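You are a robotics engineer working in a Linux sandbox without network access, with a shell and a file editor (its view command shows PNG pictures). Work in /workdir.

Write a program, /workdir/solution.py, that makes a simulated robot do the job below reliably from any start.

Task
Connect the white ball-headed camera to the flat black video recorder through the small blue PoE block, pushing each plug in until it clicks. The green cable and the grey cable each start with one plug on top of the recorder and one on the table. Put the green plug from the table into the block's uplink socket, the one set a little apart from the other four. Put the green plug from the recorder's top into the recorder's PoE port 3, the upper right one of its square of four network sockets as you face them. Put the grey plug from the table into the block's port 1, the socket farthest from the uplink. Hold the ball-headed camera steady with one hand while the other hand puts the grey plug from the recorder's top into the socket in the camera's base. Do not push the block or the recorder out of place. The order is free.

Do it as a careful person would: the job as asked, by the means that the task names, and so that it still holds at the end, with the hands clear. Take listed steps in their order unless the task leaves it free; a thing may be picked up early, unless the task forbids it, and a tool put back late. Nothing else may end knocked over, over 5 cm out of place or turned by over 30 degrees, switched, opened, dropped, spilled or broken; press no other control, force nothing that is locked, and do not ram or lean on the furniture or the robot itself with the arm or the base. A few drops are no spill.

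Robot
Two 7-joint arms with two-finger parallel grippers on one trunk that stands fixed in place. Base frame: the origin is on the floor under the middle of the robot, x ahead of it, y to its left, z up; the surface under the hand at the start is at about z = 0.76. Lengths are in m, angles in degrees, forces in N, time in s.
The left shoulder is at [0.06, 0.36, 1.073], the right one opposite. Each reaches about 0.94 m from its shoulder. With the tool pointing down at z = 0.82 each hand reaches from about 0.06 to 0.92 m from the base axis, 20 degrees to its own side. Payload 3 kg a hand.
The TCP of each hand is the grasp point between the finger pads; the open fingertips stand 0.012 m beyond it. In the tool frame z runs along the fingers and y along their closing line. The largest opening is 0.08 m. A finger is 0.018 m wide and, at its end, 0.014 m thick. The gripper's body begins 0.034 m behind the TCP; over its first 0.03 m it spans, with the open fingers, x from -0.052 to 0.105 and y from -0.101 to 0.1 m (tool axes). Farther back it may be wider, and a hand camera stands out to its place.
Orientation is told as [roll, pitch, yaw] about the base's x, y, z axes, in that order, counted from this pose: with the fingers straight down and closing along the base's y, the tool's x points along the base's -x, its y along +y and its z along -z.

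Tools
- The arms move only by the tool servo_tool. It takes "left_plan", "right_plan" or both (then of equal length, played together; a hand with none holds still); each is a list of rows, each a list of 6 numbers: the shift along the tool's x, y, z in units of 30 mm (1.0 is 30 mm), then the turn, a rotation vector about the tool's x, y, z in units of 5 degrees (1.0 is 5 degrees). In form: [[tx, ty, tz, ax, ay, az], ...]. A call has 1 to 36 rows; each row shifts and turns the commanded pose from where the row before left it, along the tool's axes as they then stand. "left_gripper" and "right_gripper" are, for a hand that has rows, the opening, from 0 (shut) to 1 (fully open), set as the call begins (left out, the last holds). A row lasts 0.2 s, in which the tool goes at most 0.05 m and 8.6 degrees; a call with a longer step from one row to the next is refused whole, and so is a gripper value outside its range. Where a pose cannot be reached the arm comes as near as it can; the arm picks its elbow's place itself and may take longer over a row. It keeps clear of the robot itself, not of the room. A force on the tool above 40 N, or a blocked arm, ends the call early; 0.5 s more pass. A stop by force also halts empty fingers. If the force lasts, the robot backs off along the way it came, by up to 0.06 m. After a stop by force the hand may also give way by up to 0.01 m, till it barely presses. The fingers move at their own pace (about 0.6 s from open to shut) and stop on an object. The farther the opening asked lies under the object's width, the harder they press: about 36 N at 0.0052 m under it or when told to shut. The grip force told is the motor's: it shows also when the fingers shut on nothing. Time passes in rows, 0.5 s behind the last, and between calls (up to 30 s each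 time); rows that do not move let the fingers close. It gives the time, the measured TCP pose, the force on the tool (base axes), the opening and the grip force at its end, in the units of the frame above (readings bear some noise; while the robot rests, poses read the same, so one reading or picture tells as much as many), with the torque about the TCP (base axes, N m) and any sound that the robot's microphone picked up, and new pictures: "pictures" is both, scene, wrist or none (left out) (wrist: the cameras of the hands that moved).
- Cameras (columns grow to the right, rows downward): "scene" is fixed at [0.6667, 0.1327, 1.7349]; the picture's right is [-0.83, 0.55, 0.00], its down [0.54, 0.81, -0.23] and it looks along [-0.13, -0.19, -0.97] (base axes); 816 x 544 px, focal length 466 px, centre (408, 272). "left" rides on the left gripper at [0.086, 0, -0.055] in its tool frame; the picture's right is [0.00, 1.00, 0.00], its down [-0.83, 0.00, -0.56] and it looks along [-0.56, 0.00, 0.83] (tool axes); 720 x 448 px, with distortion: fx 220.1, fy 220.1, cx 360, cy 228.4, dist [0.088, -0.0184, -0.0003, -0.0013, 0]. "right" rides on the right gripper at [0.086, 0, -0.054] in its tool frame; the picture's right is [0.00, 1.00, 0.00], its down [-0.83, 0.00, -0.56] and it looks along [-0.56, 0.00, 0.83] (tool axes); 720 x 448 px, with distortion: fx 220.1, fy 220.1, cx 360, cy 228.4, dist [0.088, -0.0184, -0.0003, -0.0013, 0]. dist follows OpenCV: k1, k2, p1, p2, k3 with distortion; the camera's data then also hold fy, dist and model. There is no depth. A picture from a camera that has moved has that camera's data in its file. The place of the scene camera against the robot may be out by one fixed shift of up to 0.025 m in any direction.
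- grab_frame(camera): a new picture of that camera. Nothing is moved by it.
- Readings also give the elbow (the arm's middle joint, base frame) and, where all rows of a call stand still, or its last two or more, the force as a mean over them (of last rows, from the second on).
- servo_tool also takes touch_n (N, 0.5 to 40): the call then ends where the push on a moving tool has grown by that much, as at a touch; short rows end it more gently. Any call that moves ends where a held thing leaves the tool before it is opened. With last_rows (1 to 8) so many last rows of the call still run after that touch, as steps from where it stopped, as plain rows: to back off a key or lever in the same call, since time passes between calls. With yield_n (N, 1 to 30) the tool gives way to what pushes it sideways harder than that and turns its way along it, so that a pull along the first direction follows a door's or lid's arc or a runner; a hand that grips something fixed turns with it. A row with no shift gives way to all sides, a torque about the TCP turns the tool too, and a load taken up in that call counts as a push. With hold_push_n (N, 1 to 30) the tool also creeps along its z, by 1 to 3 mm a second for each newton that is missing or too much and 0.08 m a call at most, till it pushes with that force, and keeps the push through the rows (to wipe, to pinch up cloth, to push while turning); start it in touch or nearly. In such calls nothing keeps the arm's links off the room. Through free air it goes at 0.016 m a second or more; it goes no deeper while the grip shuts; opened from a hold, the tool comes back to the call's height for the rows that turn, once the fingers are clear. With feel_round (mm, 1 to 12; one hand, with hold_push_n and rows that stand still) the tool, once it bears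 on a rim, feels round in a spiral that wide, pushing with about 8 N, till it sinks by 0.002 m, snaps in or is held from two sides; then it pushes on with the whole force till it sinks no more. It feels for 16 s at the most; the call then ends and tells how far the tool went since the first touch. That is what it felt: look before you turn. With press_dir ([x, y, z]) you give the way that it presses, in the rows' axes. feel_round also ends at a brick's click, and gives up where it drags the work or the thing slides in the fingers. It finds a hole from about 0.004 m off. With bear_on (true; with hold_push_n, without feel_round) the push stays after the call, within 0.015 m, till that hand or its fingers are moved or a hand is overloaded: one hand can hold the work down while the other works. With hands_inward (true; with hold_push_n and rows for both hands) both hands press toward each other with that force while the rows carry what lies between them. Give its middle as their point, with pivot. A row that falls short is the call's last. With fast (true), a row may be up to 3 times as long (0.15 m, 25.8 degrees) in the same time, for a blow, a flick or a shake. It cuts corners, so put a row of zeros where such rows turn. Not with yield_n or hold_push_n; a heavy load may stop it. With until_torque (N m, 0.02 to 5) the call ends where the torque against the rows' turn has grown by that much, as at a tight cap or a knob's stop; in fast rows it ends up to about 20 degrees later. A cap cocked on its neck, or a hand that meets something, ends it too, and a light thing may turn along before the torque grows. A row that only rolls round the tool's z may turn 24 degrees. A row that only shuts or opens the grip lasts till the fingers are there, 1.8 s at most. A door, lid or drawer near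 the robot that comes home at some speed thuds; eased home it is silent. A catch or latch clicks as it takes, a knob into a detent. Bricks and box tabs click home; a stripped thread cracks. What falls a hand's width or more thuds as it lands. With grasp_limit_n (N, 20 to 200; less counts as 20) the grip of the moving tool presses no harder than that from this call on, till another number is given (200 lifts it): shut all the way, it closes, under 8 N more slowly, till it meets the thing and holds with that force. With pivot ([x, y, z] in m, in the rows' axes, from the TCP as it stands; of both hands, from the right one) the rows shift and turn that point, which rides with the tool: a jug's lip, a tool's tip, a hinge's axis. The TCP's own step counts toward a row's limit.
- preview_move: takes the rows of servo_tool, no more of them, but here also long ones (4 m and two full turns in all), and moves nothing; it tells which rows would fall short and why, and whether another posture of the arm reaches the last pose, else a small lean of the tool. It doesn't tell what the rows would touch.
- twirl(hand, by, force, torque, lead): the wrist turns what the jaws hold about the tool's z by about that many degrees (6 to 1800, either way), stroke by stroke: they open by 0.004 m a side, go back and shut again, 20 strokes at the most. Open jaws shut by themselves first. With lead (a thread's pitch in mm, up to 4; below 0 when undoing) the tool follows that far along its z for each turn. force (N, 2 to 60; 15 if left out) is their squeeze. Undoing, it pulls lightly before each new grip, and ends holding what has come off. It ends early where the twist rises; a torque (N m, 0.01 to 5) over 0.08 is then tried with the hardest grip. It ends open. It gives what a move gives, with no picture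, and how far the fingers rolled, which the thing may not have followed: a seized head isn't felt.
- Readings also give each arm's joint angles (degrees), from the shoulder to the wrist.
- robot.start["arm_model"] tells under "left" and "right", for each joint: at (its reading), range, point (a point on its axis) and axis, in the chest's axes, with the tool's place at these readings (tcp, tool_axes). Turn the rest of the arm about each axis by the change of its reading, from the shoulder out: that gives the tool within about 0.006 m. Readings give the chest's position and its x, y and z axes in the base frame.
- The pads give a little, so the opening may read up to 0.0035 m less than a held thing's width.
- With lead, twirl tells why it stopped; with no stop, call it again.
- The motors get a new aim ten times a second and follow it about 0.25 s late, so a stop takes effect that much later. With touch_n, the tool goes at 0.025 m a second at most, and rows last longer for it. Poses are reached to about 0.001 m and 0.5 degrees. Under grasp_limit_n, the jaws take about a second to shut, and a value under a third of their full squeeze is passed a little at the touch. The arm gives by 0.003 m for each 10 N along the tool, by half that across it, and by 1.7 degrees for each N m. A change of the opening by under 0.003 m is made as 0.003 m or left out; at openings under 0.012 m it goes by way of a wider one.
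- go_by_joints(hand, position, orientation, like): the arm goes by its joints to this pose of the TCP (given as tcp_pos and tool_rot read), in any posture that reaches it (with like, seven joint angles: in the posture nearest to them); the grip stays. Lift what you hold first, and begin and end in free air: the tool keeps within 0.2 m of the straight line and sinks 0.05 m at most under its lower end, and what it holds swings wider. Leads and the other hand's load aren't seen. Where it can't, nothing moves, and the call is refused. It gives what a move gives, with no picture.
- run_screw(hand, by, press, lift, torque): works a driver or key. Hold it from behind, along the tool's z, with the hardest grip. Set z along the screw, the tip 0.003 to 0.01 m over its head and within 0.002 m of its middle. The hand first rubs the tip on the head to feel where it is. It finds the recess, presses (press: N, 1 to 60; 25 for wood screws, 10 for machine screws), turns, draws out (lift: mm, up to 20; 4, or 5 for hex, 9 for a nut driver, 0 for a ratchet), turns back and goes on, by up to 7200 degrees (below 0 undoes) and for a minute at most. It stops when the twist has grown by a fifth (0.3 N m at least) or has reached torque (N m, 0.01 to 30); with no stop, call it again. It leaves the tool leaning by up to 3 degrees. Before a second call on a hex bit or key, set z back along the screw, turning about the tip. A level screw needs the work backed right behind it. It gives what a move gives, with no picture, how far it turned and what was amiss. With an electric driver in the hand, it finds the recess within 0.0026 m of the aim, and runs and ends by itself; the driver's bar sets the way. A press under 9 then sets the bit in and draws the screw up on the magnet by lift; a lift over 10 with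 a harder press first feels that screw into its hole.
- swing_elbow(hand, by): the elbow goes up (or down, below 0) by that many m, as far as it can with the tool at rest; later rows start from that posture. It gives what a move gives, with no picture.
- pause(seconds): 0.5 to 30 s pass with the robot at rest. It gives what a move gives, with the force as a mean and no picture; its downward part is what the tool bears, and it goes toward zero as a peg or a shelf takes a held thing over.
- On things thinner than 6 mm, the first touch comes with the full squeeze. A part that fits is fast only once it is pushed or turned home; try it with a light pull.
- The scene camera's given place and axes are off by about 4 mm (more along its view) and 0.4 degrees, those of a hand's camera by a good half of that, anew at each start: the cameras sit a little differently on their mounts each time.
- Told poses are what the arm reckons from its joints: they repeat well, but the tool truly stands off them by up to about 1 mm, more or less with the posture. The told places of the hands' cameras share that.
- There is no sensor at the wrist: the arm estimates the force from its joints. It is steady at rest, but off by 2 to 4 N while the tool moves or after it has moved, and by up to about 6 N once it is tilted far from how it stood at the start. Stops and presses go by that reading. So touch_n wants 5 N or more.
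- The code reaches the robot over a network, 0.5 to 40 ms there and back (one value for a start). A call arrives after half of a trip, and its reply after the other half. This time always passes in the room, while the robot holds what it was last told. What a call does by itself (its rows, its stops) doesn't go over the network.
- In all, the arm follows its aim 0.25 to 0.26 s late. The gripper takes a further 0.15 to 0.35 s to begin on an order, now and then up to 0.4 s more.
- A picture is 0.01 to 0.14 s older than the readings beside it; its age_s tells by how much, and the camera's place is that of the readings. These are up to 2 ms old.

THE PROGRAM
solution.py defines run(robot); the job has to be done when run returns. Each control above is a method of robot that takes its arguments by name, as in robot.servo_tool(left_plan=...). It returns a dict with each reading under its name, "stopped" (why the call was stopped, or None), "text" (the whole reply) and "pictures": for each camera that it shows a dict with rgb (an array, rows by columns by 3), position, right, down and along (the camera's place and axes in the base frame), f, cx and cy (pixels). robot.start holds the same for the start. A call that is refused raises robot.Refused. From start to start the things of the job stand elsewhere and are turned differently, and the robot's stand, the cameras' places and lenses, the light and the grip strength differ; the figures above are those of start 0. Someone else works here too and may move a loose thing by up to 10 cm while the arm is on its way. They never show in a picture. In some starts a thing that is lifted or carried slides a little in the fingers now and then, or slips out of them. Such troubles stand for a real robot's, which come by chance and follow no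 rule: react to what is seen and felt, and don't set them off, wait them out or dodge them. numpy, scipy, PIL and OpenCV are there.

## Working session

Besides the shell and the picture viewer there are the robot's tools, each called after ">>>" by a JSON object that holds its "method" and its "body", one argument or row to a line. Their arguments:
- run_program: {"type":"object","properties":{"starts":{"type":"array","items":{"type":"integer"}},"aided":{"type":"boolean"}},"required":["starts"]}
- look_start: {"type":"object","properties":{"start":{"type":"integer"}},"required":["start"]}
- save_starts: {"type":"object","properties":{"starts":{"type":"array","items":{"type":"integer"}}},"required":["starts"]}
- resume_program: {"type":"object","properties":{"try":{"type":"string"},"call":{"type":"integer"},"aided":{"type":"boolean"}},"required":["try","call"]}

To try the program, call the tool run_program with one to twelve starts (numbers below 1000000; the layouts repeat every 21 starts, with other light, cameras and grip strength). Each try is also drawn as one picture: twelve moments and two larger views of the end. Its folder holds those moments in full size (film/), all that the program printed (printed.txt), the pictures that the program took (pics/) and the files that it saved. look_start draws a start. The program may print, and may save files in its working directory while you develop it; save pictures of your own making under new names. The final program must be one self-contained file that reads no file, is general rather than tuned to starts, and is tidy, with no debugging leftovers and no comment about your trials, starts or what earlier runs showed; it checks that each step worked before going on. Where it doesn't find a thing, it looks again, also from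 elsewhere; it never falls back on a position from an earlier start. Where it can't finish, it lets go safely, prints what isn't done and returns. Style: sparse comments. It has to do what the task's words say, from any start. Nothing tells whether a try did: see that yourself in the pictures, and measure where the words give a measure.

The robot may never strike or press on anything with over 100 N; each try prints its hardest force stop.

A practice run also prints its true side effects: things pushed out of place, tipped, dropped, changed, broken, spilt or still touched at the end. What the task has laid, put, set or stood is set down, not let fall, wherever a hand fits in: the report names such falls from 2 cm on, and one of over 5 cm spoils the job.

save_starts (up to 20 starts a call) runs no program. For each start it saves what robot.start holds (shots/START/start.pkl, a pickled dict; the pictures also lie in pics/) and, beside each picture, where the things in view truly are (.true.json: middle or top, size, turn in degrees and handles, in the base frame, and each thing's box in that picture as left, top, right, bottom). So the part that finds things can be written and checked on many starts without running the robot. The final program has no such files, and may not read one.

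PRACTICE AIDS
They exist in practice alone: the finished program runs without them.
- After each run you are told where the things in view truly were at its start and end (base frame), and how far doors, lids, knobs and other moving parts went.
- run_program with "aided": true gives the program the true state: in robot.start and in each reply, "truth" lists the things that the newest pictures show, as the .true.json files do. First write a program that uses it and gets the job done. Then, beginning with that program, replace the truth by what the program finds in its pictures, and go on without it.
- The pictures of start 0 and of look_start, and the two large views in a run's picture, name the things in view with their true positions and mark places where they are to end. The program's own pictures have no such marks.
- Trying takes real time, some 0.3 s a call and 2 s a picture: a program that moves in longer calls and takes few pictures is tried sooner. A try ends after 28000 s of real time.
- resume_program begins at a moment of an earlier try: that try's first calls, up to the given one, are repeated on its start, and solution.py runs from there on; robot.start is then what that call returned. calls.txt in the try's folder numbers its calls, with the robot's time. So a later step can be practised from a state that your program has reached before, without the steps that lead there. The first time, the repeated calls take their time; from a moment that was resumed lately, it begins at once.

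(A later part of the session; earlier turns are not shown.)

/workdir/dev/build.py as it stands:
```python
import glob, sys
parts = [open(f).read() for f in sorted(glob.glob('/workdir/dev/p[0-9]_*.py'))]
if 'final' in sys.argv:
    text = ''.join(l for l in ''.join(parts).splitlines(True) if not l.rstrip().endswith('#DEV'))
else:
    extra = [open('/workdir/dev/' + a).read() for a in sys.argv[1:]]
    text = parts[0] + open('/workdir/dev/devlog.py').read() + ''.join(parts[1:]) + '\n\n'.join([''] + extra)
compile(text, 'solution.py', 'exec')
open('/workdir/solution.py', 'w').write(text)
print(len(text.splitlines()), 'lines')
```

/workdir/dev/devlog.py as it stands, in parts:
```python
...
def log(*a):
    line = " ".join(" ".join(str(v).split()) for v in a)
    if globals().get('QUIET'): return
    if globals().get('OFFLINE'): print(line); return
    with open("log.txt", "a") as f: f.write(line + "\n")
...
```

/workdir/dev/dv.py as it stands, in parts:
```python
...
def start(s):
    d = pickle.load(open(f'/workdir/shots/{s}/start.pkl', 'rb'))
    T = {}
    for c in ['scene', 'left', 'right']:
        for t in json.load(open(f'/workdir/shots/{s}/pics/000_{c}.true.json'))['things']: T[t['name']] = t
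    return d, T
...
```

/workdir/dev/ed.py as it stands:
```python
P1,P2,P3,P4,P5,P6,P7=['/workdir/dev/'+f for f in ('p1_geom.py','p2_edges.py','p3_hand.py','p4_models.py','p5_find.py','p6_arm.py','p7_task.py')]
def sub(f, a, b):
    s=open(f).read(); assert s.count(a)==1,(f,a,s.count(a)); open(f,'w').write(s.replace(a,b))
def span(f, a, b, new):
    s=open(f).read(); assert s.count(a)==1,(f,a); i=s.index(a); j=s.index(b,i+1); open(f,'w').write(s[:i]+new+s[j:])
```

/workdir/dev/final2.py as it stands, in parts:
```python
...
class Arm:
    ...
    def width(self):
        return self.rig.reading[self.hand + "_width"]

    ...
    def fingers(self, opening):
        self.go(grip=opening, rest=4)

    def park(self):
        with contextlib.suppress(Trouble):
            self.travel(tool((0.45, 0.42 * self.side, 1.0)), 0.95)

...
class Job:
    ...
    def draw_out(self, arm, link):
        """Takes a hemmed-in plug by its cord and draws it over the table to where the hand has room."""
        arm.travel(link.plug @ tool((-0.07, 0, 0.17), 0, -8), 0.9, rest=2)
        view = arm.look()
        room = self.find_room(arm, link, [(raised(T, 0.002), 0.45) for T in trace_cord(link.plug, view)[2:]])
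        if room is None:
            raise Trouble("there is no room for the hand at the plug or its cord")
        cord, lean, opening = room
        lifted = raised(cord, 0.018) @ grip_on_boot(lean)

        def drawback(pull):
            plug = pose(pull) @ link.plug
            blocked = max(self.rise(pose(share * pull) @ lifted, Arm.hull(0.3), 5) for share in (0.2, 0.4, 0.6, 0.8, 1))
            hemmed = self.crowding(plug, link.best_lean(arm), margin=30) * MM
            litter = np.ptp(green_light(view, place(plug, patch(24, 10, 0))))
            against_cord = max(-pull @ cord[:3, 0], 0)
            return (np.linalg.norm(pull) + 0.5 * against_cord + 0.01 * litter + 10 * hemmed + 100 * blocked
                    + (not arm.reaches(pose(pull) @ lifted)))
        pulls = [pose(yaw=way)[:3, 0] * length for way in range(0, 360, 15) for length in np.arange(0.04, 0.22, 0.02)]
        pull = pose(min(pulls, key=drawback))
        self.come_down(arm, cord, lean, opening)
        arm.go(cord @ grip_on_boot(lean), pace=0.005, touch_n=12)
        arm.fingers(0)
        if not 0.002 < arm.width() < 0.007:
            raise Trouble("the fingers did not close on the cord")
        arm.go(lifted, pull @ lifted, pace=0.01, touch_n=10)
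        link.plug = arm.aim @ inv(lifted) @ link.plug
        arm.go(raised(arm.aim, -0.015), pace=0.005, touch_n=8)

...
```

View /workdir/runs/047_start233/film.png

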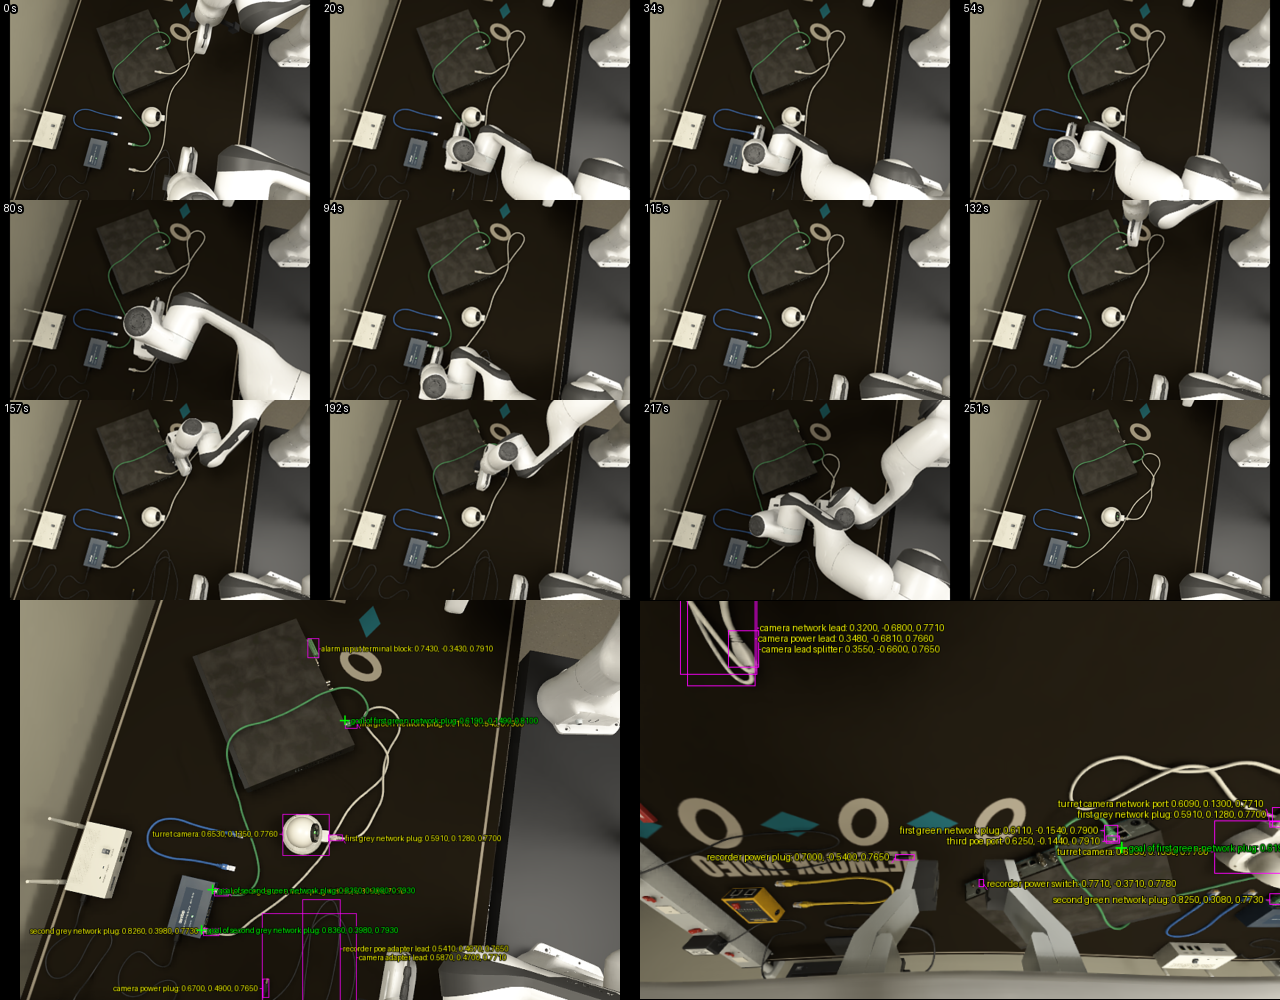

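View /workdir/runs/047_start240/film.png

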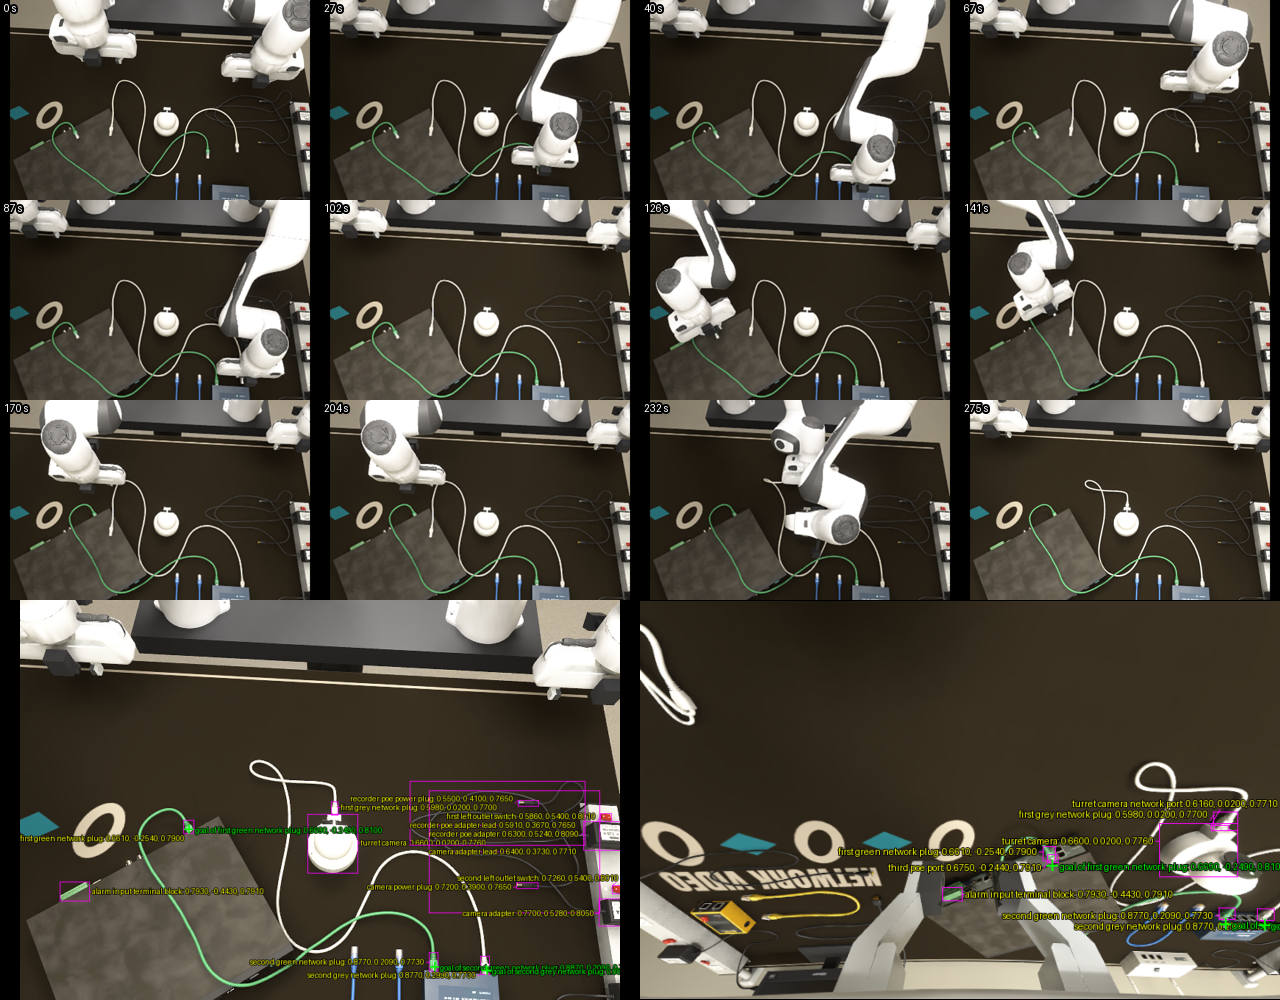

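```bash
cd /workdir; paste runs/047_start233/calls.txt runs/047_start234/calls.txt | cut -c1-120 | sed -n 1,140p; cat runs/047_start233/printed.txt
```

```text
1 3.4 s servo_tool	1 3.0 s servo_tool
2 5.8 s servo_tool	2 5.5 s servo_tool
3 5.8 s grab_frame	3 5.5 s grab_frame
4 5.8 s grab_frame	4 5.5 s grab_frame
5 14.1 s servo_tool	5 14.2 s servo_tool
6 17.6 s servo_tool	6 18.1 s servo_tool
7 17.6 s grab_frame	7 18.1 s grab_frame
8 20.4 s servo_tool	8 21.1 s servo_tool
9 22.4 s servo_tool	9 23.0 s servo_tool
10 24.1 s servo_tool	10 24.7 s servo_tool
11 24.1 s grab_frame	11 24.7 s grab_frame
12 27.4 s servo_tool	12 28.0 s servo_tool
13 28.9 s servo_tool	13 29.6 s servo_tool
14 28.9 s grab_frame	14 29.6 s grab_frame
15 31.3 s servo_tool	15 31.9 s servo_tool
16 31.3 s grab_frame	16 31.9 s grab_frame
17 33.7 s servo_tool	17 34.5 s servo_tool
18 33.7 s grab_frame	18 34.5 s grab_frame
19 35.2 s servo_tool	19 36.0 s servo_tool
20 36.9 s servo_tool	20 37.7 s servo_tool
21 36.9 s grab_frame	21 37.7 s grab_frame
22 38.5 s servo_tool	22 39.2 s servo_tool
23 38.5 s grab_frame	23 39.2 s grab_frame
24 40.2 s servo_tool	24 41.0 s servo_tool
25 42.1 s servo_tool	25 41.0 s grab_frame
26 42.2 s grab_frame	26 43.2 s servo_tool
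27 44.5 s servo_tool	27 44.7 s servo_tool
28 44.5 s grab_frame	28 49.8 s servo_tool
29 47.0 s servo_tool	29 50.9 s servo_tool
30 47.0 s grab_frame	30 54.8 s servo_tool
31 48.4 s servo_tool	31 58.1 s servo_tool
32 50.1 s servo_tool	32 58.1 s grab_frame
33 50.1 s grab_frame	33 58.1 s grab_frame
34 51.7 s servo_tool	34 66.9 s servo_tool
35 51.7 s grab_frame	35 70.6 s servo_tool
36 53.5 s servo_tool	36 70.6 s grab_frame
37 53.5 s grab_frame	37 73.7 s servo_tool
38 55.1 s servo_tool	38 75.6 s servo_tool
39 56.6 s servo_tool	39 77.3 s servo_tool
40 58.1 s servo_tool	40 77.3 s grab_frame
41 62.6 s servo_tool	41 80.4 s servo_tool
42 63.8 s servo_tool	42 82.0 s servo_tool
43 67.9 s servo_tool	43 82.0 s grab_frame
44 71.2 s servo_tool	44 84.3 s servo_tool
45 71.2 s grab_frame	45 84.3 s grab_frame
46 71.2 s grab_frame	46 87.0 s servo_tool
47 79.8 s servo_tool	47 87.0 s grab_frame
48 83.8 s servo_tool	48 88.5 s servo_tool
49 83.8 s grab_frame	49 90.2 s servo_tool
50 86.8 s servo_tool	50 90.2 s grab_frame
51 88.7 s servo_tool	51 91.8 s servo_tool
52 90.5 s servo_tool	52 91.8 s grab_frame
53 90.5 s grab_frame	53 93.5 s servo_tool
54 93.6 s servo_tool	54 93.5 s grab_frame
55 95.1 s servo_tool	55 95.3 s servo_tool
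56 95.2 s grab_frame	56 96.8 s servo_tool
57 97.5 s servo_tool	57 101.7 s servo_tool
58 97.5 s grab_frame	58 102.8 s servo_tool
59 99.9 s servo_tool	59 106.9 s servo_tool
60 99.9 s grab_frame	60 110.2 s servo_tool
61 101.4 s servo_tool	61 110.2 s grab_frame
62 103.1 s servo_tool	62 110.2 s grab_frame
63 103.1 s grab_frame	63 118.8 s servo_tool
64 104.7 s servo_tool	64 122.3 s servo_tool
65 104.7 s grab_frame	65 122.3 s grab_frame
66 106.5 s servo_tool	66 125.3 s servo_tool
67 106.5 s grab_frame	67 127.2 s servo_tool
68 109.1 s servo_tool	68 128.9 s servo_tool
69 110.6 s servo_tool	69 128.9 s grab_frame
70 115.1 s servo_tool	70 131.9 s servo_tool
71 116.2 s servo_tool	71 133.4 s servo_tool
72 120.2 s servo_tool	72 133.4 s grab_frame
73 123.5 s servo_tool	73 135.8 s servo_tool
74 123.5 s grab_frame	74 135.8 s grab_frame
75 123.5 s grab_frame	75 138.3 s servo_tool
76 131.7 s servo_tool	76 138.3 s grab_frame
77 135.3 s servo_tool	77 139.8 s servo_tool
78 135.3 s grab_frame	78 141.5 s servo_tool
79 138.3 s servo_tool	79 141.5 s grab_frame
80 140.2 s servo_tool	80 143.0 s servo_tool
81 141.9 s servo_tool	81 143.0 s grab_frame
82 141.9 s grab_frame	82 144.8 s servo_tool
83 144.8 s servo_tool	83 144.8 s grab_frame
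84 146.3 s servo_tool	84 145.9 s servo_tool
85 146.4 s grab_frame	85 147.6 s servo_tool
86 148.7 s servo_tool	86 149.1 s servo_tool
87 148.7 s grab_frame	87 152.6 s servo_tool
88 151.0 s servo_tool	88 155.9 s servo_tool
89 151.0 s grab_frame	89 160.1 s servo_tool
90 152.4 s servo_tool	90 160.1 s grab_frame
91 154.1 s servo_tool	91 160.1 s grab_frame
92 154.1 s grab_frame	92 168.1 s servo_tool
93 155.7 s servo_tool	93 171.2 s servo_tool
94 155.7 s grab_frame	94 171.2 s grab_frame
95 157.4 s servo_tool	95 174.4 s servo_tool
96 157.4 s grab_frame	96 176.3 s servo_tool
97 158.2 s servo_tool	97 178.0 s servo_tool
98 159.3 s servo_tool	98 178.0 s grab_frame
99 161.5 s servo_tool	99 182.8 s servo_tool
100 163.0 s servo_tool	100 190.5 s servo_tool
101 166.7 s servo_tool	101 191.2 s servo_tool
102 170.0 s servo_tool	102 193.9 s servo_tool
103 173.9 s servo_tool	103 193.9 s grab_frame
104 173.9 s grab_frame	104 195.0 s servo_tool
105 173.9 s grab_frame	105 197.6 s servo_tool
106 182.1 s servo_tool	106 199.3 s servo_tool
107 185.2 s servo_tool	107 200.8 s servo_tool
108 185.2 s grab_frame	108 200.8 s grab_frame
109 188.4 s servo_tool	109 203.2 s servo_tool
110 190.3 s servo_tool	110 203.2 s grab_frame
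111 192.1 s servo_tool	111 205.7 s servo_tool
112 192.1 s grab_frame	112 205.7 s grab_frame
113 196.8 s servo_tool	113 207.3 s servo_tool
114 204.5 s servo_tool	114 209.0 s servo_tool
115 205.4 s servo_tool	115 210.5 s servo_tool
116 208.2 s servo_tool	116 212.2 s servo_tool
117 208.2 s grab_frame	117 213.7 s servo_tool
118 209.1 s servo_tool	118 215.2 s servo_tool
119 211.8 s servo_tool	119 217.5 s servo_tool
120 212.8 s servo_tool	120 225.2 s servo_tool
121 214.3 s servo_tool	121 225.9 s servo_tool
122 214.3 s grab_frame	122 227.6 s servo_tool
123 216.6 s servo_tool	123 229.1 s servo_tool
124 216.6 s grab_frame	124 234.2 s servo_tool
125 218.9 s servo_tool	125 235.3 s servo_tool
126 218.9 s grab_frame	126 236.4 s servo_tool
127 220.3 s servo_tool	
128 222.0 s servo_tool	
129 223.5 s servo_tool	
130 225.3 s servo_tool	
131 226.8 s servo_tool	
132 228.3 s servo_tool	
133 230.6 s servo_tool	
134 238.3 s servo_tool	
135 239.2 s servo_tool	
136 241.2 s servo_tool	
137 242.7 s servo_tool	
138 248.6 s servo_tool	
139 249.7 s servo_tool	
140 250.8 s servo_tool	
```

```bash
cd /workdir; cat > solution.py <<'E'
def run(robot):
    print(robot.start["text"])
    print(robot.pause(seconds=1.5)["text"])
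E
```

```text
(no output)
```

>>> {"method": "resume_program", "body": {
  "try": "047_start233",
  "call": 120,
  "aided": true
}}

```text
start 233: the program ran to its end; ended at 215 s after 1 calls; force stops 1, the hardest at 40 N; side effects: grey plug a is still touched; turret head is still touched; picture: runs/048_start233/film.png
truly, at the start (base frame, m): second green network plug middle [0.72, 0.28, 0.765], turned -90.0 degrees; poe block uplink port middle [0.843, 0.309, 0.774], turned -90.0 degrees; first green network plug middle [0.691, -0.206, 0.813], turned -55.0 degrees; third poe port middle [0.625, -0.144, 0.791], turned -55.0 degrees; second grey network plug middle [0.69, 0.39, 0.765], turned -90.0 degrees; first poe block port middle [0.843, 0.399, 0.774], turned -90.0 degrees; turret camera middle [0.651, 0.135, 0.776], turned -84.0 degrees; first grey network plug middle [0.67, -0.08, 0.812], turned -90.0 degrees; turret camera network port middle [0.607, 0.13, 0.771], turned -84.0 degrees; first grey network plug latch middle [0.684, -0.08, 0.816], turned to -0.0 degrees (shut 0.0, open 8.0); first green network plug latch middle [0.702, -0.198, 0.819], turned to -0.0 degrees (shut 0.0, open 8.0); grey network cable middle [0.565, -0.055, 0.769]; recorder poe adapter lead middle [0.541, 0.467, 0.765]; camera adapter lead middle [0.587, 0.47, 0.771]; recorder poe power plug middle [0.5, 0.51, 0.765], turned 180.0 degrees; turret camera head middle [0.658, 0.136, 0.817], turned to -0.0 degrees (shut 0.0, open 60.0)
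truly, at the end (base frame, m): second green network plug middle [0.825, 0.308, 0.773], turned -91.0 degrees; poe block uplink port middle [0.843, 0.308, 0.774], turned -91.0 degrees; first green network plug middle [0.611, -0.154, 0.79], turned -55.0 degrees; second grey network plug middle [0.826, 0.398, 0.773], turned -91.0 degrees; first poe block port middle [0.843, 0.398, 0.774], turned -91.0 degrees; turret camera middle [0.652, 0.135, 0.776], turned -84.0 degrees; first grey network plug middle [0.547, 0.123, 0.807], turned -83.0 degrees; turret camera network port middle [0.608, 0.13, 0.771], turned -84.0 degrees; turret camera head middle [0.659, 0.136, 0.817], turned to 0.4 degrees (shut 0.0, open 60.0); first grey network plug latch middle [0.56, 0.125, 0.813], turned to -0.0 degrees (shut 0.0, open 8.0); grey network cable middle [0.567, 0.039, 0.768]; second blue network plug middle [0.825, 0.17, 0.765], turned 90.0 degrees; green network cable middle [0.759, -0.016, 0.79]; first blue network plug middle [0.825, 0.25, 0.765], turned 90.0 degrees; first green network plug latch middle [0.621, -0.147, 0.795], turned to -0.0 degrees (shut 0.0, open 8.0); blue network cable middle [0.946, 0.21, 0.763]
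truly, parts that move: first grey network plug latch turns from 0 (shut) to 8 (open) degrees: -0 at the start, -0 to -0 on the way, -0 at the end; first green network plug latch turns from 0 (shut) to 8 (open) degrees: -0 at the start, -0 to -0 on the way, -0 at the end; turret camera head turns from 0 (shut) to 60 (open) degrees: -0 at the start, -0 to 0.4 on the way, 0.4 at the end; second green network plug latch turns from 0 (shut) to 8 (open) degrees: -0 at the start, -0 to -0 on the way, -0 at the end; second grey network plug latch turns from 0 (shut) to 8 (open) degrees: -0 at the start, -0 to -0 on the way, -0 at the end; first left outlet switch turns from -12 (shut) to 12 (open) degrees: 12 at the start, 12 to 12 on the way, 12 at the end
t: 212.8
left_tcp_pos: [0.6672, 0.1397, 0.817]
left_tool_rot: [15.2, -19.6, -174.0]
left_force: [0.3, 1.7, 1.5]
left_mean force: [-0.13, 0.99, 3.94]
left_moment: [-0.07, -0.14, 0.02]
left_width: 0.0706
left_grasp_force: 37.9
left_joint angles: [7.6, 43.5, 8.8, 92.7, 17.7, 58.3, -168.0]
left_elbow: [0.332, 0.3109, 1.2459]
right_tcp_pos: [0.5377, 0.1219, 0.8179]
right_tool_rot: [0.3, -20.2, 6.5]
right_force: [-0.8, -0.1, -0.1]
right_mean force: [-0.85, -0.19, -0.14]
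right_moment: [-0.01, -0.13, -0.16]
right_width: 0.0122
right_grasp_force: 37.5
right_joint angles: [50.2, 38.4, -5.2, 107.4, -27.6, 20.6, 64.7]
right_elbow: [0.2329, -0.165, 1.2689]
left joints allow a turn about the tool's z of: [80.0, -300.0]
chest position: [0.0002, 0.0003, 1.0731]
chest axes: [[1.0, 0.0, 0.0], [0.0, 1.0, 0.0], [0.0, 0.0, 1.0]]
stops so far: 1, the hardest at 40 N
stopped in row 1 (left hand): the force on the tool passed its limit at 40 N (the readings are from after the stop); the commanded pose is now the measured one
t: 214.8
left_tcp_pos: [0.6671, 0.1393, 0.8173]
left_tool_rot: [15.2, -19.5, -174.1]
left_force: [1.7, 0.6, 1.0]
left_mean force: [1.62, 0.65, 1.2]
left_moment: [-0.39, -0.16, -0.04]
left_width: 0.0706
left_grasp_force: 36.3
left_joint angles: [7.6, 43.4, 8.8, 92.7, 17.7, 58.3, -168.0]
left_elbow: [0.332, 0.3109, 1.2459]
right_tcp_pos: [0.5376, 0.1218, 0.8179]
right_tool_rot: [0.3, -20.2, 6.5]
right_force: [-0.8, -0.1, -0.1]
right_mean force: [-0.77, -0.11, -0.18]
right_moment: [-0.02, -0.12, -0.17]
right_width: 0.0122
right_grasp_force: 38.3
right_joint angles: [50.2, 38.4, -5.2, 107.5, -27.6, 20.6, 64.7]
right_elbow: [0.233, -0.1649, 1.2699]
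chest position: [0.0002, 0.0003, 1.0731]
chest axes: [[1.0, 0.0, 0.0], [0.0, 1.0, 0.0], [0.0, 0.0, 1.0]]
stops so far: 1, the hardest at 40 N
```

```bash
cd /workdir; cp dev/final2.py solution.py; cat > dev/t_ball.py <<'E'
import re,glob,numpy as np
def num(s): return [float(x) for x in re.findall(r'-?\d+\.?\d*(?:e-?\d+)?',s)]
for f in sorted(glob.glob('runs/0[34]*/log.txt')):
    L=open(f).read().splitlines()
    for i,l in enumerate(L):
        if l.startswith('hold [') and i+3<len(L) and L[i+3].startswith('go'):
            a=L[i+2].split(' F ')[1]; b=L[i+3].split(' F ')[1]
            print(f[5:-8],'|',a[:34],'|',b[:60])
E
python3 dev/t_ball.py | head -70
```

```text
034_start113 | [-0.1 0.9 1.3] 0.08 0.0     | [-2.5 -0.9 4.4] 0.0705 29.6    
034_start117 | [-2.2 -0.5 2.5] 0.0799 0.1     | [-2.7 -0.1 5. ] 0.0704 44.2    
034_start117 | [-0.5 -1.3 0.1] 0.08 0.1     | [-0.9 -0.7 -0.8] 0.0704 44.0    
034_start120 | [0.7 1.2 2.8] 0.0797 0.1     | [-0.4 0.7 2.7] 0.0706 31.9    
034_start121 | [ 3.3 0.5 -0.2] 0.0798 0.1     | [1.7 0.9 1.9] 0.0707 42.1    
034_start121 | [ 1.9 1.3 -1.1] 0.0802 0.1     | [ 2.9 2.2 -2.2] 0.0707 42.1    
034_start126 | [0.4 0.1 2. ] 0.0796 0.1     | [ 2. -0.4 3.2] 0.0706 28.0    
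034_start126 | [1.2 0.6 2.1] 0.08 0.1     | [ 0.9 -0.5 2.8] 0.0706 27.7    
034_start126 | [1.1 1.2 1. ] 0.08 0.1     | [-0.4 0.1 2.9] 0.0704 28.1    
034_start126 | [ 3.4 -1.9 3.9] 0.08 0.2     | [ 1.7 -2.3 4.6] 0.0704 27.6    
034_start127 | [ 0.4 -0.4 2.4] 0.0799 0.0     | [-1.8 -0.2 1.7] 0.0704 33.1    
034_start127 | [2.2 1.6 2.6] 0.0799 0.0     | [0. 2.4 1.8] 0.0704 32.8    
035_start113 | [-0.9 0.2 2.2] 0.08 0.0     | [-1.1 0.5 0.1] 0.0705 30.3    
035_start120 | [-1. 0.7 1.1] 0.0799 0.0     | [-1.8 0.8 1.4] 0.0706 31.5    
036_start120 | [-1.8 0. 4.5] 0.0799 0.1     | [-1.5 -0.9 1.2] 0.0706 32.0    
036_start127 | [ 0.9 -0.4 3.3] 0.0799 0.1     | [-2.6 -0.5 2.8] 0.0704 32.5    
036_start127 | [0.2 1. 1.1] 0.0799 0.1     | [-0.9 0.6 1.4] 0.07 33.6    
037_start113 | [0.7 1.8 2.4] 0.08 0.0     | [-0.7 0.8 2.4] 0.0706 29.6    
037_start126 | [ 4.5 -0.6 2.4] 0.08 0.0     | [ 0.7 -2.2 2.7] 0.0706 27.7    
037_start127 | [0.2 0.5 0.9] 0.0796 0.0     | [-2.1 1.1 3.9] 0.0704 33.3    
037_start130 | [-0.3 0.9 1.3] 0.08 0.0     | [-0.9 0.9 2.1] 0.0705 41.1    
038_start113 | [-0.4 1.6 2.6] 0.08 0.1     | [-1.5 0.6 2.1] 0.0705 30.1    
038_start129 | [-1.3 -0.7 5. ] 0.0801 0.0     | [-1. -1.5 3.9] 0.0703 38.2    
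038_start131 | [3.2 2. 3.7] 0.0794 0.1     | [3.4 2.2 3.3] 0.0705 31.2    
039_start127 | [-0.9 -1.4 1.4] 0.0799 0.2     | [-1.1 -3. 1.9] 0.0704 33.2    
039_start138 | [1.7 1.3 0.4] 0.0796 0.0     | [ 2.3 -0.9 0.9] 0.0706 37.5    
040_start139 | [ 1.6 1.6 -0.1] 0.0797 0.5     | [1.6 1.8 0.2] 0.0706 28.9    
040_start140 | [0.5 1.3 3.4] 0.0798 0.0     | [2. 0. 3.2] 0.0706 40.7    
040_start141 | [ 3.7 1. -0.2] 0.0794 0.1     | [ 3.2 1.7 -0.1] 0.0707 36.5    
040_start142 | [3.1 0.8 1.8] 0.0801 0.1     | [ 3.9 -0.2 1.6] 0.0702 36.3    
040_start143 | [1.9 1.9 5.2] 0.0795 0.1     | [ 2.9 -0.3 6.5] 0.0705 37.9    
040_start144 | [ 1.6 -0.5 2.8] 0.0797 0.1     | [ 2.2 -0.6 0.3] 0.0706 27.5    
040_start145 | [1.9 0. 0.5] 0.08 0.1     | [ 1.9 -0.9 0.3] 0.0702 43.7    
040_start146 | [ 1.6 -1.3 1.1] 0.0796 0.0     | [ 0.6 -1.5 4. ] 0.0705 32.8    
040_start148 | [1.2 1.5 3. ] 0.0799 0.1     | [0.8 1.4 2.9] 0.0704 37.2    
040_start151 | [ 1. -1.2 0.5] 0.0799 0.1     | [ 0.4 -1.5 0.5] 0.0705 39.6    
042_start211 | [0.1 0.4 2.3] 0.0798 0.1     | [ 0. -1. 2.7] 0.0704 36.6    
042_start211 | [0.7 0.7 0.7] 0.0799 0.1     | [-0.2 -1.3 2.3] 0.0687 37.1    
043_start138 | [ 1.2 -1.2 -2. ] 0.0798 0.0     | [0.1 0. 1.3] 0.0706 38.2    
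043_start211 | [-0.6 0.1 3.8] 0.0798 0.1     | [-0.7 0. 4.8] 0.0706 36.6    
043_start22 | [0.4 1.3 0.8] 0.0797 0.1     | [1. 0. 1.2] 0.0704 40.3    
043_start43 | [0.7 2.5 1.6] 0.0799 0.0     | [0.6 2.3 0.7] 0.0706 38.9    
044_start148 | [1.7 1.6 1.3] 0.08 0.0     | [1.6 1.5 2.1] 0.0703 36.8    
045_start157 | [ 0.4 -0.1 3.5] 0.0801 0.1     | [ 0.1 -0.6 3.5] 0.0706 43.8    
045_start158 | [1.4 2.8 1.6] 0.0797 0.4     | [-1.5 0.1 3.1] 0.0702 43.6    
045_start159 | [0.3 0.2 1.3] 0.0799 0.0     | [-0.2 0.1 1.8] 0.0703 42.9    
045_start160 | [-1.6 3.2 1. ] 0.08 0.1     | [-0.9 -0.1 0.7] 0.0704 39.9    
045_start161 | [0.3 1. 2.5] 0.0796 0.1    ['stops | [0.6 1.3 3.3] 0.0707 27.9    ['stops so far: 1, the hardest 
045_start162 | [1.2 1.2 1.6] 0.0799 0.0     | [2.1 0. 3.1] 0.0706 35.6    
045_start163 | [-1.6 1.5 1.3] 0.0793 0.1     | [-1.7 1. 3. ] 0.0705 42.3    
045_start164 | [ 1. -0.2 4.1] 0.0798 0.1     | [ 0.6 -1.1 3.4] 0.0705 34.6    
045_start165 | [1.9 2.5 1.3] 0.0798 0.0     | [1.6 2.8 1.6] 0.0703 40.1    
045_start166 | [-2.4 2.5 1.5] 0.0799 0.0     | [-2.3 2.2 0.9] 0.0704 38.0    
```

```bash
cd /workdir; python3 - <<'E'
import re,glob
out={'plug':[],'ball':[],'cord':[]}
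for f in sorted(glob.glob('runs/0[234]*/log.txt')):
    L=open(f).read().splitlines()
    for i,l in enumerate(L):
        for key,start,k in (('plug','grasp ',2),('ball','hold [',3),('cord','draw [',3)):
            if l.startswith(start) and i+k<len(L) and L[i+k].startswith('go') and ' F ' in L[i+k]:
                w,g=L[i+k].split(' F ')[1].split(']')[1].split()[:2]
                out[key].append((float(g),float(w),f[5:-8]))
for k,v in out.items(): print(k,len(v),sorted(v)[:5])
E
python3 - <<'E'
exec(open('/workdir/dev/ed.py').read())
P6='/workdir/dev/p6_arm.py'; P7='/workdir/dev/p7_task.py'
sub(P6,"""    def park(self):
""","""    def shut_on(self, least, most):
        \"\"\"Shuts the fingers; tells whether they squeeze a thing of such a width.\"\"\"
        self.fingers(0)
        return least < self.width() < most and self.rig.reading[self.hand + "_grasp_force"] > 12

    def park(self):
""")
sub(P7,"""        arm.fingers(0)
        if not 0.002 < arm.width() < 0.007:
""","""        if not arm.shut_on(0.002, 0.007):
""")
sub(P7,"""        arm.fingers(0)
        if not 0.0105 < arm.width() < 0.0165:
""","""        if not arm.shut_on(0.0105, 0.0165):
""")
sub(P7,"""        arm.fingers(0)
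        if not 0.064 < arm.width() < 0.076:
""","""        if not any(arm.shut_on(0.064, 0.074) for _ in range(2)):
""")
E
python3 dev/build.py final; cp solution.py dev/final3.py; diff dev/final2.py dev/final3.py; awk 'length>120' solution.py; python3 -c "import ast;ast.parse(open('/workdir/solution.py').read())"
```

```text
plug 558 [(0.1, 0.018, '045_start161'), (24.7, 0.0, '034_start120'), (25.2, 0.0, '034_start120'), (25.4, 0.0, '023_start1'), (27.5, 0.0125, '028_start88')]
ball 107 [(27.5, 0.0706, '029_start126'), (27.5, 0.0706, '040_start144'), (27.6, 0.0704, '034_start126'), (27.7, 0.0706, '028_start88'), (27.7, 0.0706, '029_start116')]
cord 13 [(0.3, 0.0104, '024_start16'), (2.1, 0.0052, '024_start16'), (28.1, 0.0, '026_start11'), (28.1, 0.0, '026_start11'), (28.3, 0.0, '026_start11')]
1261 lines
801a802,806
>     def shut_on(self, least, most):
>         """Shuts the fingers; tells whether they squeeze a thing of such a width."""
>         self.fingers(0)
>         return least < self.width() < most and self.rig.reading[self.hand + "_grasp_force"] > 12
> 
1007,1008c1012
<         arm.fingers(0)
<         if not 0.002 < arm.width() < 0.007:
---
>         if not arm.shut_on(0.002, 0.007):
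1049,1050c1053
<         arm.fingers(0)
<         if not 0.0105 < arm.width() < 0.0165:
---
>         if not arm.shut_on(0.0105, 0.0165):
1078,1079c1081
<         arm.fingers(0)
<         if not 0.064 < arm.width() < 0.076:
---
>         if not any(arm.shut_on(0.064, 0.074) for _ in range(2)):
```

>>> {"method": "run_program", "body": {
  "starts": [242,243,244,246,249,252,253,254,257,259,260,261]
}}

```text
start 242: the program ran to its end; ended at 241 s after 126 calls; force stops 0; side effects: none; picture: runs/049_start242/film.png
truly, at the start (base frame, m): second green network plug middle [0.77, 0.18, 0.765], turned -90.0 degrees; poe block uplink port middle [0.893, 0.209, 0.774], turned -90.0 degrees; first green network plug middle [0.742, -0.306, 0.813], turned -55.0 degrees; third poe port middle [0.675, -0.244, 0.791], turned -55.0 degrees; second grey network plug middle [0.74, 0.29, 0.765], turned -90.0 degrees; first poe block port middle [0.893, 0.299, 0.774], turned -90.0 degrees; turret camera middle [0.66, 0.02, 0.776], turned -90.0 degrees; first grey network plug middle [0.72, -0.18, 0.812], turned -90.0 degrees; turret camera network port middle [0.616, 0.02, 0.771], turned -90.0 degrees; turret camera head middle [0.667, 0.02, 0.817], turned to -0.0 degrees (shut 0.0, open 60.0); recorder poe adapter lead middle [0.591, 0.368, 0.765]; camera adapter lead middle [0.64, 0.373, 0.771]; recorder poe power plug middle [0.55, 0.41, 0.765], turned 180.0 degrees; camera power plug middle [0.72, 0.39, 0.765], turned 180.0 degrees; first grey network plug latch middle [0.734, -0.18, 0.816], turned to -0.0 degrees (shut 0.0, open 8.0); grey network cable middle [0.67, 0.0, 0.768]
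truly, at the end (base frame, m): second green network plug middle [0.876, 0.209, 0.773], turned -90.0 degrees; poe block uplink port middle [0.894, 0.209, 0.774], turned -90.0 degrees; first green network plug middle [0.661, -0.254, 0.79], turned -55.0 degrees; third poe port middle [0.675, -0.244, 0.791], turned -55.0 degrees; second grey network plug middle [0.876, 0.299, 0.773], turned -90.0 degrees; first poe block port middle [0.894, 0.299, 0.774], turned -90.0 degrees; turret camera middle [0.661, 0.021, 0.776], turned -90.0 degrees; first grey network plug middle [0.599, 0.021, 0.77], turned -90.0 degrees; turret camera network port middle [0.617, 0.021, 0.771], turned -90.0 degrees; recorder poe power plug middle [0.55, 0.41, 0.765], turned 180.0 degrees; first left outlet switch middle [0.586, 0.54, 0.801], turned to 12.0 degrees (shut -12.0, open 12.0); recorder poe adapter middle [0.63, 0.524, 0.809], turned -90.0 degrees; recorder poe adapter lead middle [0.591, 0.368, 0.765]; camera adapter lead middle [0.64, 0.373, 0.771]; camera power plug middle [0.72, 0.39, 0.765], turned 180.0 degrees; second left outlet switch middle [0.726, 0.54, 0.801], turned to 12.0 degrees (shut -12.0, open 12.0)
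truly, parts that move: turret camera head turns from 0 (shut) to 60 (open) degrees: -0 at the start, -0.1 to -0 on the way, -0.1 at the end; first grey network plug latch turns from 0 (shut) to 8 (open) degrees: -0 at the start, -0 to -0 on the way, -0 at the end; first green network plug latch turns from 0 (shut) to 8 (open) degrees: -0 at the start, -0 to -0 on the way, -0 at the end; second grey network plug latch turns from 0 (shut) to 8 (open) degrees: -0 at the start, -0 to -0 on the way, -0 at the end; second green network plug latch turns from 0 (shut) to 8 (open) degrees: -0 at the start, -0 to -0 on the way, -0 at the end; first blue network plug latch turns from 0 (shut) to 8 (open) degrees: -0 at the start, -0 to -0 on the way, -0 at the end; second blue network plug latch turns from 0 (shut) to 8 (open) degrees: -0 at the start, -0 to -0 on the way, -0 at the end; second left outlet switch turns from -12 (shut) to 12 (open) degrees: 12 at the start, 12 to 12 on the way, 12 at the end

start 243: the program ran to its end; ended at 239 s after 126 calls; force stops 0; side effects: none; picture: runs/049_start243/film.png
truly, at the start (base frame, m): second green network plug middle [0.82, 0.18, 0.765], turned -90.0 degrees; poe block uplink port middle [0.943, 0.209, 0.774], turned -90.0 degrees; first green network plug middle [0.792, -0.306, 0.813], turned -55.0 degrees; third poe port middle [0.725, -0.244, 0.791], turned -55.0 degrees; second grey network plug middle [0.79, 0.29, 0.765], turned -90.0 degrees; first poe block port middle [0.943, 0.299, 0.774], turned -90.0 degrees; turret camera middle [0.71, 0.02, 0.776], turned -90.0 degrees; first grey network plug middle [0.77, -0.18, 0.812], turned -90.0 degrees; turret camera network port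 middle [0.666, 0.02, 0.771], turned -90.0 degrees; recorder poe adapter lead middle [0.641, 0.367, 0.765]; camera adapter lead middle [0.69, 0.373, 0.771]; recorder poe power plug middle [0.6, 0.41, 0.765], turned 180.0 degrees; second grey network plug latch middle [0.804, 0.29, 0.77], turned to -0.0 degrees (shut 0.0, open 8.0); camera power plug middle [0.77, 0.39, 0.765], turned 180.0 degrees; recorder poe adapter middle [0.68, 0.524, 0.809], turned -90.0 degrees; turret camera head middle [0.717, 0.02, 0.817], turned to -0.0 degrees (shut 0.0, open 60.0)
truly, at the end (base frame, m): second green network plug middle [0.926, 0.209, 0.773], turned -90.0 degrees; first green network plug middle [0.71, -0.254, 0.79], turned -55.0 degrees; third poe port middle [0.725, -0.244, 0.791], turned -55.0 degrees; second grey network plug middle [0.927, 0.299, 0.773], turned -90.0 degrees; first poe block port middle [0.944, 0.299, 0.774], turned -90.0 degrees; turret camera middle [0.711, 0.02, 0.776], turned -90.0 degrees; first grey network plug middle [0.649, 0.02, 0.77], turned -90.0 degrees; turret camera network port middle [0.666, 0.02, 0.771], turned -90.0 degrees; recorder poe power plug middle [0.6, 0.41, 0.765], turned 180.0 degrees; first left outlet switch middle [0.636, 0.54, 0.801], turned to 12.0 degrees (shut -12.0, open 12.0); recorder poe adapter lead middle [0.641, 0.367, 0.765]; recorder poe adapter middle [0.68, 0.524, 0.809], turned -90.0 degrees; camera adapter lead middle [0.69, 0.373, 0.771]; camera power plug middle [0.77, 0.39, 0.765], turned 180.0 degrees; second left outlet switch middle [0.776, 0.54, 0.801], turned to 12.0 degrees (shut -12.0, open 12.0); camera lead splitter middle [0.455, -0.76, 0.765], turned -90.0 degrees
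truly, parts that move: second grey network plug latch turns from 0 (shut) to 8 (open) degrees: -0 at the start, -0 to -0 on the way, -0 at the end; turret camera head turns from 0 (shut) to 60 (open) degrees: -0 at the start, -0 to 0.1 on the way, 0.1 at the end; second green network plug latch turns from 0 (shut) to 8 (open) degrees: -0 at the start, -0 to -0 on the way, -0 at the end; first grey network plug latch turns from 0 (shut) to 8 (open) degrees: -0 at the start, -0 to -0 on the way, -0 at the end; first green network plug latch turns from 0 (shut) to 8 (open) degrees: -0 at the start, -0 to -0 on the way, -0 at the end; first blue network plug latch turns from 0 (shut) to 8 (open) degrees: -0 at the start, -0 to -0 on the way, -0 at the end; second blue network plug latch turns from 0 (shut) to 8 (open) degrees: -0 at the start, -0 to -0 on the way, -0 at the end; first left outlet switch turns from -12 (shut) to 12 (open) degrees: 12 at the start, 12 to 12 on the way, 12 at the end

start 244: the program ran to its end; ended at 239 s after 127 calls; force stops 0; side effects: none; picture: runs/049_start244/film.png
truly, at the start (base frame, m): second green network plug middle [0.77, 0.28, 0.765], turned -90.0 degrees; poe block uplink port middle [0.893, 0.309, 0.774], turned -90.0 degrees; first green network plug middle [0.742, -0.206, 0.813], turned -55.0 degrees; third poe port middle [0.675, -0.144, 0.791], turned -55.0 degrees; second grey network plug middle [0.74, 0.39, 0.765], turned -90.0 degrees; first poe block port middle [0.893, 0.399, 0.774], turned -90.0 degrees; turret camera middle [0.66, 0.12, 0.776], turned -90.0 degrees; first grey network plug middle [0.72, -0.08, 0.812], turned -90.0 degrees; turret camera network port middle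 [0.616, 0.12, 0.771], turned -90.0 degrees; recorder poe adapter lead middle [0.591, 0.467, 0.765]; first grey network plug latch middle [0.733, -0.08, 0.816], turned to -0.0 degrees (shut 0.0, open 8.0); camera adapter lead middle [0.64, 0.473, 0.771]; turret camera head middle [0.667, 0.12, 0.817], turned to -0.0 degrees (shut 0.0, open 60.0); recorder poe power plug middle [0.55, 0.51, 0.765], turned 180.0 degrees; second grey network plug latch middle [0.754, 0.39, 0.77], turned to -0.0 degrees (shut 0.0, open 8.0); first green network plug latch middle [0.752, -0.198, 0.818], turned to -0.0 degrees (shut 0.0, open 8.0)
truly, at the end (base frame, m): second green network plug middle [0.877, 0.308, 0.773], turned -90.0 degrees; poe block uplink port middle [0.895, 0.308, 0.774], turned -90.0 degrees; first green network plug middle [0.661, -0.154, 0.79], turned -55.0 degrees; third poe port middle [0.675, -0.144, 0.791], turned -55.0 degrees; second grey network plug middle [0.877, 0.398, 0.773], turned -90.0 degrees; turret camera middle [0.66, 0.12, 0.776], turned -90.0 degrees; first grey network plug middle [0.598, 0.12, 0.77], turned -90.0 degrees; turret camera network port middle [0.616, 0.12, 0.771], turned -90.0 degrees; recorder poe power plug middle [0.55, 0.51, 0.765], turned 180.0 degrees; recorder poe adapter lead middle [0.591, 0.467, 0.765]; camera adapter lead middle [0.64, 0.473, 0.771]; first left outlet switch middle [0.586, 0.64, 0.801], turned to 12.0 degrees (shut -12.0, open 12.0); recorder poe adapter middle [0.63, 0.624, 0.809], turned -90.0 degrees; camera lead splitter middle [0.405, -0.66, 0.765], turned -90.0 degrees; camera power lead middle [0.398, -0.681, 0.766]; camera network lead middle [0.37, -0.68, 0.771]
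truly, parts that move: first grey network plug latch turns from 0 (shut) to 8 (open) degrees: -0 at the start, -0 to 3.4 on the way, -0 at the end; turret camera head turns from 0 (shut) to 60 (open) degrees: -0 at the start, -0.2 to -0 on the way, -0.2 at the end; second grey network plug latch turns from 0 (shut) to 8 (open) degrees: -0 at the start, -0 to -0 on the way, -0 at the end; first green network plug latch turns from 0 (shut) to 8 (open) degrees: -0 at the start, -0 to -0 on the way, -0 at the end; second green network plug latch turns from 0 (shut) to 8 (open) degrees: -0 at the start, -0 to -0 on the way, -0 at the end; first blue network plug latch turns from 0 (shut) to 8 (open) degrees: -0 at the start, -0 to -0 on the way, -0 at the end; second blue network plug latch turns from 0 (shut) to 8 (open) degrees: -0 at the start, -0 to -0 on the way, -0 at the end; first left outlet switch turns from -12 (shut) to 12 (open) degrees: 12 at the start, 12 to 12 on the way, 12 at the end

start 246: the program ran to its end; ended at 239 s after 126 calls; force stops 0; side effects: none; picture: runs/049_start246/film.png
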